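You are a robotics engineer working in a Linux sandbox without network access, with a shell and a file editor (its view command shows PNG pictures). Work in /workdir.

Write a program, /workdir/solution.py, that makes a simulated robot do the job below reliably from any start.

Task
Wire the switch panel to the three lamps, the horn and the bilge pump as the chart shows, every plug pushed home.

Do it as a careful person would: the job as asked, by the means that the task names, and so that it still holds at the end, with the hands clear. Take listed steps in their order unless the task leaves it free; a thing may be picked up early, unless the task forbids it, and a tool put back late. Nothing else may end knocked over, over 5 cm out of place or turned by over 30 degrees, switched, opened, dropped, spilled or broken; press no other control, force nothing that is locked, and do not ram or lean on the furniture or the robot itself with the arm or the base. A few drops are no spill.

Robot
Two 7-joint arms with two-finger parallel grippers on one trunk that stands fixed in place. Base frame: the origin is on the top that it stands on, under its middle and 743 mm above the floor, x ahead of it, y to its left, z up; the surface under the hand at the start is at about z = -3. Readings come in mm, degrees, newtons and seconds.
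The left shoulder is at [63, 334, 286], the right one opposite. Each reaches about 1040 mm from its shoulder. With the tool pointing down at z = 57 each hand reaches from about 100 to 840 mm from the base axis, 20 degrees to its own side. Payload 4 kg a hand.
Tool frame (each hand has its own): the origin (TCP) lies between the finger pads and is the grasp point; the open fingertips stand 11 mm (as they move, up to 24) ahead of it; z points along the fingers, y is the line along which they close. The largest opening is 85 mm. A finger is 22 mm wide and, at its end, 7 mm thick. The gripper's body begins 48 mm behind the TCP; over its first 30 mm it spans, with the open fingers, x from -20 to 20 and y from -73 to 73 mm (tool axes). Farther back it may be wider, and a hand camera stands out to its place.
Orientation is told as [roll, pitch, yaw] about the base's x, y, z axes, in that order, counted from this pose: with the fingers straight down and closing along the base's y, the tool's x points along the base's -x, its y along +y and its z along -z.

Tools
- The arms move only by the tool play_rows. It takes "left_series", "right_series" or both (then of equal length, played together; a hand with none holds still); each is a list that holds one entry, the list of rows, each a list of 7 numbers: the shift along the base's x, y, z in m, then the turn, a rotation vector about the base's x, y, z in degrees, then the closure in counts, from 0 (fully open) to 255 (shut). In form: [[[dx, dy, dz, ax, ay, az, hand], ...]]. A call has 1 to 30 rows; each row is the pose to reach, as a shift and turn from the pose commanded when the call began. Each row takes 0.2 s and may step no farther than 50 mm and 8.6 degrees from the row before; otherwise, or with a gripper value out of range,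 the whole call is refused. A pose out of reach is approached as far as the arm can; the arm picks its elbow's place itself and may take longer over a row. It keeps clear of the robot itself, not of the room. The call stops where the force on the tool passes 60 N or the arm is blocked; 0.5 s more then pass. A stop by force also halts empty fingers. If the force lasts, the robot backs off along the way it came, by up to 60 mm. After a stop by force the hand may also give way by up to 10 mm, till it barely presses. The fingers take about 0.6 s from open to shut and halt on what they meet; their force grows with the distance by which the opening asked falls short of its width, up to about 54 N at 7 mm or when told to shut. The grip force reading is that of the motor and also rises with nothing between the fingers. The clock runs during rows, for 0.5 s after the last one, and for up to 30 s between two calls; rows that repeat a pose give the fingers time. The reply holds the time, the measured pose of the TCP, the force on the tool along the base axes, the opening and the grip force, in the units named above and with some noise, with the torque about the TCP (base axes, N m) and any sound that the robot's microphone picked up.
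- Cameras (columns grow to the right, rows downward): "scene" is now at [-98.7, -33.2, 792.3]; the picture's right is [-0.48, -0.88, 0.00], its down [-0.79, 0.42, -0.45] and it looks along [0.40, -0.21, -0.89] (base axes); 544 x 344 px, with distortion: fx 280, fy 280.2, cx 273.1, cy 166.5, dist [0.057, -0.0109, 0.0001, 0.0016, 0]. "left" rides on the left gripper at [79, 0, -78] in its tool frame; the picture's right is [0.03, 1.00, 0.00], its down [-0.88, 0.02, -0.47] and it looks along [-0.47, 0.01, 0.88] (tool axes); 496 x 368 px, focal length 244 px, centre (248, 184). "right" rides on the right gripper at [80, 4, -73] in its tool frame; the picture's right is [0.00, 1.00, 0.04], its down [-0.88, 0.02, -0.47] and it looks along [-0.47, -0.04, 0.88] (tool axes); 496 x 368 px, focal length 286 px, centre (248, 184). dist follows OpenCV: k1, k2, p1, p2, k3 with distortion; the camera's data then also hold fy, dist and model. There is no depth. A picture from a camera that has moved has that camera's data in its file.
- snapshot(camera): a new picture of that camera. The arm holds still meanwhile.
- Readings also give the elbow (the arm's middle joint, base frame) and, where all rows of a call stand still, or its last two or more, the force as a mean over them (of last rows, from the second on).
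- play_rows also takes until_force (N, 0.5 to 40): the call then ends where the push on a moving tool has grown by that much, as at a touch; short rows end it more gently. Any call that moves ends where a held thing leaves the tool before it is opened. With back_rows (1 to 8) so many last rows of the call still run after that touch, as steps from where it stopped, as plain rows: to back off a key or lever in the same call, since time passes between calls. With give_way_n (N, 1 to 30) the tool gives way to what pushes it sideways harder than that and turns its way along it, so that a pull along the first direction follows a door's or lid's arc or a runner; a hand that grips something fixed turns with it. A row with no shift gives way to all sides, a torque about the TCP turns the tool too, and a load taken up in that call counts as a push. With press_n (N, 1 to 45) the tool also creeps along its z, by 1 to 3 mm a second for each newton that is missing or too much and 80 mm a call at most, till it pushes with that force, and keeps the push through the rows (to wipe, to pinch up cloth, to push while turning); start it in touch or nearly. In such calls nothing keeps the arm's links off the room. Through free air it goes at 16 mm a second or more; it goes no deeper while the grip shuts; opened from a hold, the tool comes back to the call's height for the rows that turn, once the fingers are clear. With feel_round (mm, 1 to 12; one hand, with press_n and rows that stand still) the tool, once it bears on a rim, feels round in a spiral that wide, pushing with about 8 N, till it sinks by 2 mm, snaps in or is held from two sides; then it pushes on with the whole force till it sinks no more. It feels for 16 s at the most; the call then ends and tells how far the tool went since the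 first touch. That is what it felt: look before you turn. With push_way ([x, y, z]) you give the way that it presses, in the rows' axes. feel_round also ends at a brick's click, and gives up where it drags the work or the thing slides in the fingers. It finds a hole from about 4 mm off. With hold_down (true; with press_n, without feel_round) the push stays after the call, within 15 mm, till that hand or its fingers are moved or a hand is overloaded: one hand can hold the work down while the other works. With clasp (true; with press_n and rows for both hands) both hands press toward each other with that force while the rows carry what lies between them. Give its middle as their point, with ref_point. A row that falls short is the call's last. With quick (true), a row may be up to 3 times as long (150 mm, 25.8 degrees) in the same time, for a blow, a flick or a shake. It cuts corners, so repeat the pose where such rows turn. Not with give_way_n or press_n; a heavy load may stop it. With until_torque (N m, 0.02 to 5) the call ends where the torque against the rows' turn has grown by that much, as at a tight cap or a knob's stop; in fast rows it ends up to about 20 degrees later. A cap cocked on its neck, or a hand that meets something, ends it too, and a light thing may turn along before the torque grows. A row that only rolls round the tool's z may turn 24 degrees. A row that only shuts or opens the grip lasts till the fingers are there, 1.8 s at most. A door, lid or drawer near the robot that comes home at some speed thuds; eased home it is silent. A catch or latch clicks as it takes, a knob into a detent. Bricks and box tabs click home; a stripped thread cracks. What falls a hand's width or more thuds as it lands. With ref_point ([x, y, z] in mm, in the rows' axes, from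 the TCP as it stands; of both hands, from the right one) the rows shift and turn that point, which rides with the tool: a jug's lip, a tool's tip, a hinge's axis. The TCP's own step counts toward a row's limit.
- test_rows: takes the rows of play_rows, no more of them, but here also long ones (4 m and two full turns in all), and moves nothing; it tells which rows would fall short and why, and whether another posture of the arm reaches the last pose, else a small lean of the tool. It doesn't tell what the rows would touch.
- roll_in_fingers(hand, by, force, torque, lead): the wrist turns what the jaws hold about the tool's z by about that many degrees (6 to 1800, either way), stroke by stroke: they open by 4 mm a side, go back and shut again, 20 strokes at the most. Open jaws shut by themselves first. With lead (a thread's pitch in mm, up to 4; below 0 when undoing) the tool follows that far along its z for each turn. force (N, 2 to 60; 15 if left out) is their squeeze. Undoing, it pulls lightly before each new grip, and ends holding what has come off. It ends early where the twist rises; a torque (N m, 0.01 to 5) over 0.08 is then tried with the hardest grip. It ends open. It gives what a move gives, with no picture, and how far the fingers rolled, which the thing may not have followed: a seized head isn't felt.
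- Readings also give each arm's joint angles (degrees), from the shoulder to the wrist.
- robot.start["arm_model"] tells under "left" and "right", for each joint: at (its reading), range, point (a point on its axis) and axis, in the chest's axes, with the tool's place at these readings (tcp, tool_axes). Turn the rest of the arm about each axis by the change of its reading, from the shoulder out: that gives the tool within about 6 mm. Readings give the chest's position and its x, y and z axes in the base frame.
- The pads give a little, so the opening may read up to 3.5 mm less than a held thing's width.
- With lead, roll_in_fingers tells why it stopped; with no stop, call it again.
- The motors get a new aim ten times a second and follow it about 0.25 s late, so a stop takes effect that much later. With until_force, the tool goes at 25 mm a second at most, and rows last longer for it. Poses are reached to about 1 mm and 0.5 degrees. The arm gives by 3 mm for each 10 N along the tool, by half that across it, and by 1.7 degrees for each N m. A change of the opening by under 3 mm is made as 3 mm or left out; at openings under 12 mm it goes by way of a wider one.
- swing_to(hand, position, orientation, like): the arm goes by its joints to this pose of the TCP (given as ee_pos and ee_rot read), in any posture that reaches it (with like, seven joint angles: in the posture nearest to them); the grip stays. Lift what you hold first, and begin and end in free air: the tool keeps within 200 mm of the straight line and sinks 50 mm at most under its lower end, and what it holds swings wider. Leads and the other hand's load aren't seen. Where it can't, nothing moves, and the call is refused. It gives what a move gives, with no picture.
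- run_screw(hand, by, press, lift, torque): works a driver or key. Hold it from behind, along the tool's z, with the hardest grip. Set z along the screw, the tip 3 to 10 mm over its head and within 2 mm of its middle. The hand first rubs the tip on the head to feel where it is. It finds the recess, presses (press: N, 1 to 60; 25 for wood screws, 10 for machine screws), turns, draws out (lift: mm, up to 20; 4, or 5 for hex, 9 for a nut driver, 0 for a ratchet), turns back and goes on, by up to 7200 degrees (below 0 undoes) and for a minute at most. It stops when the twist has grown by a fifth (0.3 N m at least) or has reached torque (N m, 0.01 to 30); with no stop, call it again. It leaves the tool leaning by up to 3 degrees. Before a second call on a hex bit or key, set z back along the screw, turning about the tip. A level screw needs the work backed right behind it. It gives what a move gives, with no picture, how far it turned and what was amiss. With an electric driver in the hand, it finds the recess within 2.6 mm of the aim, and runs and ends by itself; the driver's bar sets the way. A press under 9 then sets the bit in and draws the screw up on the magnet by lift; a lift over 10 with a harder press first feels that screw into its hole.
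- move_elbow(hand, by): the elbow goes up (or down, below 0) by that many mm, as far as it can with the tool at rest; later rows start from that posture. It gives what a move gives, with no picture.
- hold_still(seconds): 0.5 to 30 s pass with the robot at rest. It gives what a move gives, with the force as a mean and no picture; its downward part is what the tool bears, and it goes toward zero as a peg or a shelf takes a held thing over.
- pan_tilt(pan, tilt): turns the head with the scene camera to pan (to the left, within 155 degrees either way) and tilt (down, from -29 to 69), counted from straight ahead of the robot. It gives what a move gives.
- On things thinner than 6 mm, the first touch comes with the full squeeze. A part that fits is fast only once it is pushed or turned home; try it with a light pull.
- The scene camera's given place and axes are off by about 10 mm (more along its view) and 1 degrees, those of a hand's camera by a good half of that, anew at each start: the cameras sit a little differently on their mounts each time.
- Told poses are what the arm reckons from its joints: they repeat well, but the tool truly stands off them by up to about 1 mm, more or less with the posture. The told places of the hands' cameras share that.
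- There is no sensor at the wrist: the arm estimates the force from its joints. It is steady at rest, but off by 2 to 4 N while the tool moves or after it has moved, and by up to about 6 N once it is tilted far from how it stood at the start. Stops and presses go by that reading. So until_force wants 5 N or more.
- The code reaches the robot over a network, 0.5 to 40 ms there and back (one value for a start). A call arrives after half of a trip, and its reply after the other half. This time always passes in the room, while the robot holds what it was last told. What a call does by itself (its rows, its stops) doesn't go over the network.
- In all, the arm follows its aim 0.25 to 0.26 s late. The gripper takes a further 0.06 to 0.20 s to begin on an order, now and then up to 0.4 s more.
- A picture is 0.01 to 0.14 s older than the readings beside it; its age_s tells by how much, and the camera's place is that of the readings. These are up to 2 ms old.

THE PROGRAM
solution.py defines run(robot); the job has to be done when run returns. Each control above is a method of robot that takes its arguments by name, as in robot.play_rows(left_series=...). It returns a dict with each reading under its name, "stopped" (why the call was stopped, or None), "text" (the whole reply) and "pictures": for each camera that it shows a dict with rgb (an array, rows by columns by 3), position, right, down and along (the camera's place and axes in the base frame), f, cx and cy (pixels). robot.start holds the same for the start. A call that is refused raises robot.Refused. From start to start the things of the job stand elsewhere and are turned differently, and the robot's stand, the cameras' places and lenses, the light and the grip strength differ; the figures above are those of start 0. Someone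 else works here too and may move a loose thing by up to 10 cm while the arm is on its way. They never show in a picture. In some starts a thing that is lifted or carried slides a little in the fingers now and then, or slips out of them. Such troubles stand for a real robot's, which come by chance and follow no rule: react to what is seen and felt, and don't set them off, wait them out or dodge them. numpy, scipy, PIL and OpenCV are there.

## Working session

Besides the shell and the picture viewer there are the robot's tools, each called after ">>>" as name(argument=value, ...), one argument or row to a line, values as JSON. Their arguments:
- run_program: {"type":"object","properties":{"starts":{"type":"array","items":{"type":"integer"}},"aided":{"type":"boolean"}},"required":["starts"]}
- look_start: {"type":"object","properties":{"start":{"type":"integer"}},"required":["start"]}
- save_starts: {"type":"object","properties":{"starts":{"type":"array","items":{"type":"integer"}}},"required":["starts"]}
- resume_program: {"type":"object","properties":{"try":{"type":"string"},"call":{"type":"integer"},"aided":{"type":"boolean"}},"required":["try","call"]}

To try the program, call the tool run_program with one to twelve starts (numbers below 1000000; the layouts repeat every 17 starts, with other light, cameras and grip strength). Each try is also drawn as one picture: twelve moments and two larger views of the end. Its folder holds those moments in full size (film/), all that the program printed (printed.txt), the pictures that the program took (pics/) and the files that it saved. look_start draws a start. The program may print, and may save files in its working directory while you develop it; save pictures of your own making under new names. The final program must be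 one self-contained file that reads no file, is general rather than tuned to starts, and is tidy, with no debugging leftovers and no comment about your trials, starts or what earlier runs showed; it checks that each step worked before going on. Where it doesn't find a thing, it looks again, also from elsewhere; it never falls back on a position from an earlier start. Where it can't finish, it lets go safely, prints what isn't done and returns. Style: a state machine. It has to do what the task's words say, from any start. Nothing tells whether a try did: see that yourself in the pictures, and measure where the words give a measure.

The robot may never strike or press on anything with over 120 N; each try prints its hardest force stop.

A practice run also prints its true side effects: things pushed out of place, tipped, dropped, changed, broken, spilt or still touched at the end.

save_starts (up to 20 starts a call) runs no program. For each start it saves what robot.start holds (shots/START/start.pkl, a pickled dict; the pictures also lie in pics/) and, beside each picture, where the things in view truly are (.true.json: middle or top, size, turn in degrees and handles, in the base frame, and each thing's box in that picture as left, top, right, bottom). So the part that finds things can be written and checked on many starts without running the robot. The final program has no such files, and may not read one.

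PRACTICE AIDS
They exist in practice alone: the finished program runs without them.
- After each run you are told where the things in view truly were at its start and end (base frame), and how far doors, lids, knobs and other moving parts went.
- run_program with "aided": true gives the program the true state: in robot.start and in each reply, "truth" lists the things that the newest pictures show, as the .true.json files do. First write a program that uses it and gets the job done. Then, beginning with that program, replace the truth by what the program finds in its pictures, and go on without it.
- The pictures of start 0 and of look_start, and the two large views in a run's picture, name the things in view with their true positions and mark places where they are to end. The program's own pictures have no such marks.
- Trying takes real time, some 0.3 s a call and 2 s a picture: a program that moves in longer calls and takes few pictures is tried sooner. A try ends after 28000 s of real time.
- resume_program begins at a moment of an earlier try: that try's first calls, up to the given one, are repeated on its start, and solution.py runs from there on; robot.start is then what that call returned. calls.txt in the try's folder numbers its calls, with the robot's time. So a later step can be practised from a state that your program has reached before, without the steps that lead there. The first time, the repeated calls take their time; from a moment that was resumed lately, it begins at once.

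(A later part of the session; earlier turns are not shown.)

>>> run_program(
  starts=[20402,31403,42505,53609,64711,75813,86916,97017,108134,219221,330327,441450],
)

```text
start 20402: the program ran to its end; ended at 730 s after 461 calls; force stops 0; side effects: none; picture: runs/028_start20402/film.png
truly, at the start (base frame, mm): red lead middle [728.0, 118.0, -6.0]; red plug middle [719.0, 10.0, -2.0], turned 148.0 degrees; red plug middle [680.0, 40.0, -2.0], turned 137.0 degrees; yellow lead middle [824.0, 286.0, -6.0]; yellow plug middle [825.0, 171.0, -2.0], turned 167.0 degrees; yellow plug middle [738.0, 219.0, -2.0], turned 143.0 degrees; white lead middle [294.0, 75.0, -6.0]; white plug middle [396.0, 69.0, -2.0], turned -110.0 degrees; white plug middle [360.0, -28.0, -2.0], turned -127.0 degrees; brown lead middle [179.0, 122.0, -6.0]; brown plug middle [230.0, 23.0, -2.0], turned -165.0 degrees; brown plug middle [140.0, 18.0, -2.0], turned 175.0 degrees; green lead middle [517.0, 134.0, -6.0]; green plug middle [626.0, 72.0, -2.0], turned -133.0 degrees; green plug middle [491.0, 16.0, -2.0], turned -177.0 degrees; wiring chart middle [577.0, -254.0, 132.0], turned -170.0 degrees
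truly, at the end (base frame, mm): red lead middle [717.0, 68.0, 13.0]; red plug middle [863.0, 15.0, 27.0], turned -173.0 degrees; red plug middle [587.0, -16.0, 27.0], turned -174.0 degrees; yellow lead middle [646.0, 75.0, 14.0]; yellow plug middle [774.0, 5.0, 28.0], turned -173.0 degrees; yellow plug middle [539.0, -22.0, 27.0], turned -174.0 degrees; white lead middle [581.0, 75.0, 9.0]; white plug middle [684.0, -5.0, 27.0], turned -172.0 degrees; white plug middle [491.0, -27.0, 28.0], turned -175.0 degrees; brown lead middle [360.0, 56.0, 9.0]; brown plug middle [443.0, -33.0, 27.0], turned -173.0 degrees; brown plug middle [297.0, -49.0, 27.0], turned -174.0 degrees; green lead middle [289.0, 43.0, 11.0]; green plug middle [395.0, -38.0, 27.0], turned -173.0 degrees; green plug middle [203.0, -60.0, 27.0], turned -174.0 degrees; wiring chart middle [577.0, -254.0, 132.0], turned -170.0 degrees
All five leads are wired.

start 31403: the program ran to its end; ended at 792 s after 472 calls; force stops 0; side effects: none; picture: runs/028_start31403/film.png
truly, at the start (base frame, mm): red lead middle [646.0, 227.0, -4.0]; red plug middle [719.0, 144.0, 0.0], turned -165.0 degrees; red plug middle [585.0, 112.0, 0.0], turned 164.0 degrees; yellow lead middle [752.0, 263.0, -4.0]; yellow plug middle [804.0, 191.0, 0.0], turned -159.0 degrees; yellow plug middle [758.0, 144.0, 0.0], turned -170.0 degrees; white lead middle [340.0, 106.0, -4.0]; white plug middle [404.0, 4.0, 0.0], turned -159.0 degrees; white plug middle [331.0, 14.0, 0.0], turned -158.0 degrees; brown lead middle [211.0, 114.0, -4.0]; brown plug middle [250.0, 8.0, 0.0], turned -172.0 degrees; brown plug middle [195.0, 17.0, 0.0], turned -170.0 degrees; green lead middle [413.0,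 192.0, -4.0]; green plug middle [510.0, 125.0, 0.0], turned -138.0 degrees; green plug middle [454.0, 113.0, 0.0], turned -127.0 degrees; wiring chart middle [605.0, -220.0, 142.0], turned -167.0 degrees
truly, at the end (base frame, mm): red lead middle [694.0, 129.0, 21.0]; red plug middle [846.0, 96.0, 29.0], turned -164.0 degrees; red plug middle [575.0, 26.0, 29.0], turned -166.0 degrees; yellow lead middle [624.0, 124.0, 15.0]; yellow plug middle [760.0, 74.0, 29.0], turned -165.0 degrees; yellow plug middle [530.0, 14.0, 29.0], turned -166.0 degrees; white lead middle [555.0, 115.0, 10.0]; white plug middle [672.0, 51.0, 29.0], turned -164.0 degrees; white plug middle [484.0, 2.0, 29.0], turned -166.0 degrees; brown lead middle [343.0, 66.0, 11.0]; brown plug middle [438.0, -10.0, 29.0], turned -165.0 degrees; brown plug middle [295.0, -46.0, 29.0], turned -166.0 degrees; green lead middle [276.0, 43.0, 14.0]; green plug middle [393.0, -21.0, 29.0], turned -165.0 degrees; green plug middle [204.0, -70.0, 29.0], turned -167.0 degrees; wiring chart middle [605.0, -220.0, 142.0], turned -167.0 degrees
All five leads are wired.

start 42505: the program ran to its end; ended at 817 s after 488 calls; force stops 0; side effects: none; picture: runs/028_start42505/film.png
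truly, at the start (base frame, mm): red lead middle [165.0, 19.0, -5.0]; red plug middle [231.0, 119.0, -1.0], turned -46.0 degrees; red plug middle [256.0, 46.0, -1.0], turned -41.0 degrees; yellow lead middle [238.0, 119.0, -6.0]; yellow plug middle [325.0, 181.0, -1.0], turned -72.0 degrees; yellow plug middle [345.0, 120.0, -1.0], turned -72.0 degrees; white lead middle [271.0, -134.0, -4.0]; white plug middle [379.0, -113.0, -1.0], turned -93.0 degrees; white plug middle [366.0, -177.0, -1.0], turned -95.0 degrees; brown lead middle [292.0, -319.0, -6.0]; brown plug middle [399.0, -304.0, -1.0], turned -90.0 degrees; brown plug middle [387.0, -337.0, -1.0], turned -85.0 degrees; green lead middle [266.0, -102.0, -4.0]; green plug middle [318.0, -12.0, -1.0], turned -51.0 degrees; green plug middle [368.0, -58.0, 0.0], turned -51.0 degrees; wiring chart middle [655.0, 50.0, 156.0], turned -72.0 degrees
truly, at the end (base frame, mm): red lead middle [286.0, 174.0, 16.0]; red plug middle [318.0, 327.0, 28.0], turned -75.0 degrees; red plug middle [389.0, 57.0, 28.0], turned -76.0 degrees; yellow lead middle [292.0, 104.0, 8.0]; yellow plug middle [341.0, 240.0, 28.0], turned -75.0 degrees; yellow plug middle [401.0, 11.0, 28.0], turned -76.0 degrees; white lead middle [300.0, 36.0, 11.0]; white plug middle [364.0, 153.0, 28.0], turned -75.0 degrees; white plug middle [413.0, -36.0, 28.0], turned -76.0 degrees; brown lead middle [348.0, -176.0, 11.0]; brown plug middle [425.0, -83.0, 27.0], turned -74.0 degrees; brown plug middle [462.0, -224.0, 28.0], turned -76.0 degrees; green lead middle [375.0, -240.0, 20.0]; green plug middle [437.0, -128.0, 28.0], turned -75.0 degrees; green plug middle [486.0, -316.0, 28.0], turned 104.0 degrees
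All five leads are wired.

start 53609: the program ran to its end; ended at 934 s after 552 calls; force stops 0; side effects: none; picture: runs/028_start53609/film.png
truly, at the start (base frame, mm): red lead middle [237.0, 158.0, 2.0]; red plug middle [345.0, 177.0, 6.0], turned -95.0 degrees; red plug middle [330.0, 137.0, 6.0], turned -73.0 degrees; yellow lead middle [281.0, 331.0, 2.0]; yellow plug middle [373.0, 379.0, 6.0], turned -86.0 degrees; yellow plug middle [393.0, 284.0, 6.0], turned -102.0 degrees; white lead middle [133.0, -112.0, 2.0]; white plug middle [220.0, -55.0, 6.0], turned -81.0 degrees; white plug middle [246.0, -124.0, 6.0], turned -79.0 degrees; brown lead middle [234.0, -294.0, 2.0]; brown plug middle [278.0, -188.0, 6.0], turned -24.0 degrees; brown plug middle [341.0, -269.0, 6.0], turned -56.0 degrees; green lead middle [296.0, 29.0, 2.0]; green plug middle [369.0, 3.0, 6.0], turned -104.0 degrees; green plug middle [369.0, -67.0, 6.0], turned -101.0 degrees; wiring chart middle [651.0, 68.0, 144.0], turned -94.0 degrees
truly, at the end (base frame, mm): red lead middle [339.0, 253.0, 22.0]; red plug middle [421.0, 386.0, 36.0], turned -94.0 degrees; red plug middle [398.0, 109.0, 36.0], turned -95.0 degrees; yellow lead middle [320.0, 185.0, 20.0]; yellow plug middle [412.0, 296.0, 36.0], turned -94.0 degrees; yellow plug middle [394.0, 61.0, 36.0], turned -95.0 degrees; white lead middle [306.0, 117.0, 20.0]; white plug middle [406.0, 206.0, 35.0], turned -93.0 degrees; white plug middle [390.0, 12.0, 37.0], turned -95.0 degrees; brown lead middle [284.0, -98.0, 16.0]; brown plug middle [387.0, -36.0, 36.0], turned -94.0 degrees; brown plug middle [375.0, -182.0, 35.0], turned -96.0 degrees; green lead middle [291.0, -154.0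, 21.0]; green plug middle [382.0, -84.0, 37.0], turned -95.0 degrees; green plug middle [367.0, -277.0, 35.0], turned -95.0 degrees
All five leads are wired.

start 64711: the program ran to its end; ended at 846 s after 510 calls; force stops 0; side effects: none; picture: runs/028_start64711/film.png
truly, at the start (base frame, mm): red lead middle [293.0, 89.0, -3.0]; red plug middle [369.0, 178.0, 2.0], turned -54.0 degrees; red plug middle [388.0, 109.0, 2.0], turned -55.0 degrees; yellow lead middle [185.0, 221.0, -3.0]; yellow plug middle [251.0, 313.0, 2.0], turned -52.0 degrees; yellow plug middle [288.0, 241.0, 2.0], turned -53.0 degrees; white lead middle [287.0, -100.0, -3.0]; white plug middle [394.0, -89.0, 2.0], turned -101.0 degrees; white plug middle [381.0, -152.0, 2.0], turned -101.0 degrees; brown lead middle [210.0, -197.0, -3.0]; brown plug middle [312.0, -190.0, 2.0], turned -113.0 degrees; brown plug middle [307.0, -248.0, 2.0], turned -103.0 degrees; green lead middle [234.0, -28.0, -1.0]; green plug middle [323.0, 30.0, 2.0], turned -74.0 degrees; green plug middle [342.0, -30.0, 2.0], turned -75.0 degrees; wiring chart middle [654.0, -14.0, 146.0], turned -88.0 degrees
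truly, at the end (base frame, mm): red lead middle [333.0, 228.0, 18.0]; red plug middle [401.0, 368.0, 31.0], turned -88.0 degrees; red plug middle [406.0, 91.0, 31.0], turned -90.0 degrees; yellow lead middle [321.0, 159.0, 15.0]; yellow plug middle [403.0, 278.0, 31.0], turned -89.0 degrees; yellow plug middle [407.0, 42.0, 31.0], turned -91.0 degrees; white lead middle [314.0, 89.0, 16.0]; white plug middle [405.0, 188.0, 31.0], turned -88.0 degrees; white plug middle [407.0, -7.0, 32.0], turned -90.0 degrees; brown lead middle [313.0, -133.0, 13.0]; brown plug middle [408.0, -56.0, 31.0], turned -88.0 degrees; brown plug middle [412.0, -202.0, 31.0], turned -89.0 degrees; green lead middle [318.0, -202.0, 15.0]; green plug middle [409.0, -104.0, 31.0], turned -89.0 degrees; green plug middle [413.0, -297.0, 30.0], turned -90.0 degrees
All five leads are wired.

start 75813: the program ran to its end; ended at 873 s after 526 calls; force stops 0; side effects: none; picture: runs/028_start75813/film.png
truly, at the start (base frame, mm): red lead middle [208.0, 155.0, 3.0]; red plug middle [300.0, 100.0, 6.0], turned -134.0 degrees; red plug middle [267.0, 72.0, 5.0], turned -128.0 degrees; yellow lead middle [268.0, 212.0, 1.0]; yellow plug middle [357.0, 241.0, 5.0], turned -94.0 degrees; yellow plug middle [377.0, 209.0, 5.0], turned -74.0 degrees; white lead middle [241.0, -107.0, 1.0]; white plug middle [354.0, -92.0, 5.0], turned -98.0 degrees; white plug middle [326.0, -174.0, 5.0], turned -111.0 degrees; brown lead middle [267.0, -277.0, 1.0]; brown plug middle [375.0, -257.0, 5.0], turned -100.0 degrees; brown plug middle [354.0, -359.0, 5.0], turned -121.0 degrees; green lead middle [272.0, 11.0, 1.0]; green plug middle [380.0, 24.0, 5.0], turned -102.0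 degrees; green plug middle [367.0, -38.0, 5.0], turned -102.0 degrees; wiring chart middle [666.0, -45.0, 161.0], turned -92.0 degrees
truly, at the end (base frame, mm): red lead middle [339.0, 163.0, 25.0]; red plug middle [419.0, 297.0, 35.0], turned -93.0 degrees; red plug middle [405.0, 21.0, 35.0], turned -94.0 degrees; yellow lead middle [323.0, 95.0, 19.0]; yellow plug middle [414.0, 207.0, 35.0], turned -93.0 degrees; yellow plug middle [402.0, -27.0, 35.0], turned -96.0 degrees; white lead middle [313.0, 25.0, 16.0]; white plug middle [409.0, 117.0, 35.0], turned -92.0 degrees; white plug middle [400.0, -77.0, 35.0], turned -93.0 degrees; brown lead middle [295.0, -194.0, 16.0]; brown plug middle [397.0, -127.0, 35.0], turned -91.0 degrees; brown plug middle [390.0, -272.0, 35.0], turned -94.0 degrees; green lead middle [297.0, -267.0, 16.0]; green plug middle [395.0, -175.0, 35.0], turned -93.0 degrees; green plug middle [384.0, -366.0, 35.0], turned -94.0 degrees
All five leads are wired.

start 86916: the program ran to its end; ended at 876 s after 518 calls; force stops 0; side effects: none; picture: runs/028_start86916/film.png
truly, at the start (base frame, mm): red lead middle [209.0, 172.0, -3.0]; red plug middle [303.0, 138.0, 1.0], turned -127.0 degrees; red plug middle [291.0, 111.0, 1.0], turned -111.0 degrees; yellow lead middle [272.0, 264.0, -3.0]; yellow plug middle [362.0, 349.0, 1.0], turned -57.0 degrees; yellow plug middle [377.0, 223.0, 1.0], turned -89.0 degrees; white lead middle [285.0, -126.0, -3.0]; white plug middle [379.0, -107.0, 1.0], turned -99.0 degrees; white plug middle [392.0, -135.0, 1.0], turned -81.0 degrees; brown lead middle [208.0, -238.0, -3.0]; brown plug middle [310.0, -203.0, 1.0], turned -86.0 degrees; brown plug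 middle [304.0, -239.0, 1.0], turned -68.0 degrees; green lead middle [291.0, 75.0, -3.0]; green plug middle [399.0, 120.0, 1.0], turned -99.0 degrees; green plug middle [374.0, 62.0, 1.0], turned -105.0 degrees; wiring chart middle [666.0, 65.0, 147.0], turned -91.0 degrees
truly, at the end (base frame, mm): red lead middle [349.0, 220.0, 15.0]; red plug middle [421.0, 358.0, 30.0], turned -91.0 degrees; red plug middle [415.0, 78.0, 29.0], turned -91.0 degrees; yellow lead middle [333.0, 150.0, 16.0]; yellow plug middle [419.0, 268.0, 30.0], turned -91.0 degrees; yellow plug middle [415.0, 31.0, 30.0], turned -91.0 degrees; white lead middle [324.0, 83.0, 12.0]; white plug middle [417.0, 178.0, 30.0], turned -91.0 degrees; white plug middle [414.0, -17.0, 30.0], turned -91.0 degrees; brown lead middle [313.0, -137.0, 12.0]; brown plug middle [411.0, -65.0, 30.0], turned -90.0 degrees; brown plug middle [410.0, -212.0, 30.0], turned -91.0 degrees; green lead middle [323.0, -224.0, 12.0]; green plug middle [411.0, -113.0, 30.0], turned -91.0 degrees; green plug middle [408.0, -307.0, 30.0], turned -92.0 degrees
All five leads are wired.

start 97017: the program ran to its end; ended at 781 s after 497 calls; force stops 0; side effects: none; picture: runs/028_start97017/film.png
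truly, at the start (base frame, mm): red lead middle [279.0, 221.0, -2.0]; red plug middle [398.0, 245.0, 3.0], turned -93.0 degrees; red plug middle [361.0, 159.0, 3.0], turned -100.0 degrees; yellow lead middle [198.0, 417.0, -2.0]; yellow plug middle [301.0, 455.0, 3.0], turned -91.0 degrees; yellow plug middle [299.0, 364.0, 3.0], turned -98.0 degrees; white lead middle [249.0, -5.0, -2.0]; white plug middle [362.0, -19.0, 3.0], turned -104.0 degrees; white plug middle [323.0, -72.0, 3.0], turned -111.0 degrees; brown lead middle [293.0, -184.0, -2.0]; brown plug middle [386.0, -135.0, 3.0], turned -81.0 degrees; brown plug middle [402.0, -208.0, 3.0], turned -87.0 degrees; green lead middle [275.0, 99.0, -2.0]; green plug middle [381.0, 133.0, 3.0], turned -86.0 degrees; green plug middle [372.0, 76.0, 3.0], turned -85.0 degrees; wiring chart middle [677.0, 123.0, 141.0], turned -94.0 degrees
truly, at the end (base frame, mm): red lead middle [363.0, 285.0, 18.0]; red plug middle [433.0, 424.0, 32.0], turned -88.0 degrees; red plug middle [433.0, 145.0, 32.0], turned -91.0 degrees; yellow lead middle [350.0, 216.0, 18.0]; yellow plug middle [434.0, 334.0, 32.0], turned -90.0 degrees; yellow plug middle [433.0, 98.0, 32.0], turned -91.0 degrees; white lead middle [342.0, 148.0, 13.0]; white plug middle [434.0, 244.0, 32.0], turned -89.0 degrees; white plug middle [433.0, 50.0, 32.0], turned -91.0 degrees; brown lead middle [336.0, -72.0, 13.0]; brown plug middle [433.0, 1.0, 31.0], turned -89.0 degrees; brown plug middle [433.0, -146.0, 32.0], turned -90.0 degrees; green lead middle [341.0, -142.0, 17.0]; green plug middle [433.0, -46.0, 32.0], turned -90.0 degrees; green plug middle [433.0, -240.0, 32.0], turned -91.0 degrees
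All five leads are wired.

start 108134: the program ran to its end; ended at 1036 s after 615 calls; force stops 0; side effects: none; picture: runs/028_start108134/film.png
truly, at the start (base frame, mm): red lead middle [512.0, 114.0, -1.0]; red plug middle [590.0, 59.0, 1.0], turned -141.0 degrees; red plug middle [563.0, 27.0, 3.0], turned -161.0 degrees; yellow lead middle [785.0, 232.0, -3.0]; yellow plug middle [745.0, 154.0, 1.0], turned 125.0 degrees; yellow plug middle [682.0, 168.0, 1.0], turned 131.0 degrees; white lead middle [295.0, 82.0, -2.0]; white plug middle [395.0, 34.0, 1.0], turned -129.0 degrees; white plug middle [346.0, -11.0, 1.0], turned -126.0 degrees; brown lead middle [209.0, 88.0, -3.0]; brown plug middle [260.0, -8.0, 1.0], turned -165.0 degrees; brown plug middle [184.0, -20.0, 1.0], turned 177.0 degrees; green lead middle [460.0, 85.0, -2.0]; green plug middle [503.0, -5.0, 1.0], turned -153.0 degrees; green plug middle [434.0, -25.0, 1.0], turned 172.0 degrees; wiring chart middle [551.0, -272.0, 155.0], turned -174.0 degrees
truly, at the end (base frame, mm): red lead middle [669.0, 57.0, 13.0]; red plug middle [815.0, 1.0, 31.0], turned -171.0 degrees; red plug middle [542.0, -26.0, 31.0], turned -176.0 degrees; yellow lead middle [599.0, 65.0, 16.0]; yellow plug middle [726.0, -8.0, 31.0], turned -173.0 degrees; yellow plug middle [492.0, -31.0, 31.0], turned -175.0 degrees; white lead middle [529.0, 66.0, 15.0]; white plug middle [636.0, -17.0, 31.0], turned -174.0 degrees; white plug middle [443.0, -36.0, 31.0], turned -174.0 degrees; brown lead middle [310.0, 49.0, 12.0]; brown plug middle [393.0, -41.0, 31.0], turned -174.0 degrees; brown plug middle [249.0, -56.0, 31.0], turned -175.0 degrees; green lead middle [257.0,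 -26.0, 27.0]; green plug middle [343.0, -46.0, 31.0], turned 6.0 degrees; green plug middle [154.0, -65.0, 31.0], turned 7.0 degrees; wiring chart middle [551.0, -272.0, 155.0], turned -174.0 degrees
All five leads are wired.

start 219221: the program ran to its end; ended at 751 s after 454 calls; force stops 0; side effects: none; picture: runs/028_start219221/film.png
truly, at the start (base frame, mm): red lead middle [201.0, -15.0, -2.0]; red plug middle [309.0, 15.0, 0.0], turned -95.0 degrees; red plug middle [289.0, -37.0, 0.0], turned -66.0 degrees; yellow lead middle [187.0, 167.0, -5.0]; yellow plug middle [291.0, 178.0, 0.0], turned -95.0 degrees; yellow plug middle [282.0, 114.0, 0.0], turned -104.0 degrees; white lead middle [209.0, -160.0, -5.0]; white plug middle [331.0, -176.0, 0.0], turned -108.0 degrees; white plug middle [257.0, -257.0, 0.0], turned -134.0 degrees; brown lead middle [167.0, -453.0, -5.0]; brown plug middle [193.0, -347.0, 0.0], turned -27.0 degrees; brown plug middle [235.0, -376.0, 0.0], turned -25.0 degrees; green lead middle [209.0, -47.0, -2.0]; green plug middle [298.0, -112.0, 0.0], turned -135.0 degrees; green plug middle [262.0, -120.0, 0.0], turned -158.0 degrees; wiring chart middle [639.0, -163.0, 153.0], turned -101.0 degrees
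truly, at the end (base frame, mm): red lead middle [334.0, 60.0, 20.0]; red plug middle [433.0, 182.0, 30.0], turned -98.0 degrees; red plug middle [379.0, -86.0, 30.0], turned -103.0 degrees; yellow lead middle [187.0, 167.0, -5.0]; yellow plug middle [291.0, 178.0, 0.0], turned -95.0 degrees; yellow plug middle [282.0, 114.0, 0.0], turned -104.0 degrees; white lead middle [78.0, -122.0, -5.0]; white plug middle [185.0, -137.0, 0.0], turned -115.0 degrees; white plug middle [144.0, -216.0, 0.0], turned -134.0 degrees; brown lead middle [239.0, -285.0, 11.0]; brown plug middle [350.0, -233.0, 29.0], turned -101.0 degrees; brown plug middle [321.0, -376.0, 30.0], turned -101.0 degrees; green lead middle [264.0, -475.0, 17.0]; green plug middle [302.0, -469.0, 30.0], turned -101.0 degrees; green plug middle [194.0, -415.0, 0.0], turned -15.0 degrees
Not wired: yellow, white, green. Last setback: the left hand did not get there.

start 330327: the program ran to its end; ended at 1347 s after 878 calls; force stops 0; side effects: none; picture: runs/028_start330327/film.png
truly, at the start (base frame, mm): red lead middle [217.0, 85.0, 3.0]; red plug middle [300.0, 69.0, 5.0], turned -107.0 degrees; red plug middle [323.0, 82.0, 6.0], turned -108.0 degrees; yellow lead middle [231.0, 151.0, 2.0]; yellow plug middle [301.0, 214.0, 5.0], turned -69.0 degrees; yellow plug middle [326.0, 198.0, 5.0], turned -47.0 degrees; white lead middle [270.0, -247.0, 0.0]; white plug middle [337.0, -158.0, 5.0], turned -52.0 degrees; white plug middle [377.0, -232.0, 5.0], turned -66.0 degrees; brown lead middle [233.0, -383.0, 0.0]; brown plug middle [319.0, -337.0, 5.0], turned -82.0 degrees; brown plug middle [337.0, -363.0, 5.0], turned -67.0 degrees; green lead middle [271.0,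 -64.0, 0.0]; green plug middle [373.0, -19.0, 5.0], turned -82.0 degrees; green plug middle [372.0, -103.0, 5.0], turned -95.0 degrees; wiring chart middle [653.0, -85.0, 141.0], turned -88.0 degrees
truly, at the end (base frame, mm): red lead middle [59.0, 160.0, 2.0]; red plug middle [143.0, 121.0, 5.0], turned -126.0 degrees; red plug middle [154.0, 141.0, 5.0], turned -109.0 degrees; yellow lead middle [313.0, 29.0, 21.0]; yellow plug middle [395.0, 149.0, 35.0], turned -89.0 degrees; yellow plug middle [397.0, -89.0, 34.0], turned -90.0 degrees; white lead middle [305.0, -39.0, 15.0]; white plug middle [396.0, 59.0, 34.0], turned -89.0 degrees; white plug middle [397.0, -136.0, 34.0], turned -90.0 degrees; brown lead middle [302.0, -257.0, 15.0]; brown plug middle [398.0, -183.0, 34.0], turned -89.0 degrees; brown plug middle [399.0, -331.0, 34.0], turned -90.0 degrees; green lead middle [308.0, -329.0, 15.0]; green plug middle [398.0, -230.0, 34.0], turned -89.0 degrees; green plug middle [400.0, -426.0, 34.0], turned -90.0 degrees
Not wired: red. Last setback: no loose plug can be taken.

start 441450: the program ran to its end; ended at 907 s after 539 calls; force stops 0; side effects: none; picture: runs/028_start441450/film.png
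truly, at the start (base frame, mm): red lead middle [205.0, 127.0, -4.0]; red plug middle [243.0, 216.0, 1.0], turned -43.0 degrees; red plug middle [282.0, 200.0, 1.0], turned -22.0 degrees; yellow lead middle [250.0, 368.0, -4.0]; yellow plug middle [346.0, 368.0, 1.0], turned -114.0 degrees; yellow plug middle [348.0, 312.0, 1.0], turned -103.0 degrees; white lead middle [196.0, -57.0, -2.0]; white plug middle [289.0, -14.0, 1.0], turned -91.0 degrees; white plug middle [307.0, -98.0, 1.0], turned -94.0 degrees; brown lead middle [124.0, -205.0, -4.0]; brown plug middle [212.0, -172.0, 1.0], turned -86.0 degrees; brown plug middle [233.0, -198.0, 1.0], turned -76.0 degrees; green lead middle [255.0, 19.0, -4.0]; green plug middle [377.0, -4.0, 1.0], turned -110.0 degrees; green plug middle [302.0, -70.0, 1.0], turned -124.0 degrees; wiring chart middle [647.0, 35.0, 143.0], turned -91.0 degrees
truly, at the end (base frame, mm): red lead middle [338.0, 272.0, 17.0]; red plug middle [415.0, 407.0, 30.0], turned -93.0 degrees; red plug middle [398.0, 127.0, 30.0], turned -94.0 degrees; yellow lead middle [319.0, 205.0, 14.0]; yellow plug middle [410.0, 317.0, 30.0], turned -93.0 degrees; yellow plug middle [395.0, 81.0, 29.0], turned -96.0 degrees; white lead middle [306.0, 135.0, 13.0]; white plug middle [403.0, 227.0, 30.0], turned -92.0 degrees; white plug middle [393.0, 33.0, 30.0], turned -94.0 degrees; brown lead middle [289.0, -83.0, 11.0]; brown plug middle [390.0, -15.0, 29.0], turned -92.0 degrees; brown plug middle [381.0, -162.0, 30.0], turned -94.0 degrees; green lead middle [289.0, -153.0, 15.0]; green plug middle [386.0, -62.0, 30.0], turned -93.0 degrees; green plug middle [376.0, -256.0, 30.0], turned -94.0 degrees
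All five leads are wired.
```

```bash
cd /workdir && wc -l src/* && cat dev/build.sh
```

```text
   23 src/00_head.py
  133 src/10_geometry.py
  348 src/20_arm.py
  112 src/30_board.py
   83 src/35_sockets.py
  107 src/40_chart.py
  214 src/50_leads.py
  402 src/60_plan.py
  396 src/70_job.py
 1818 total
#!/bin/bash
# dev/build.sh [final|EXTRA.py] : solution.py from src/*.py; lines ending in "# DEBUG" and dev/debug.py only in dev builds
cd /workdir
if [ "$1" = final ]; then cat src/*.py | grep -v '# DEBUG$' > solution.py
else cat src/*.py dev/debug.py $1 > solution.py; fi
cat src/*.py dev/debug.py > dev/sol.py
python3 -m py_compile solution.py
```

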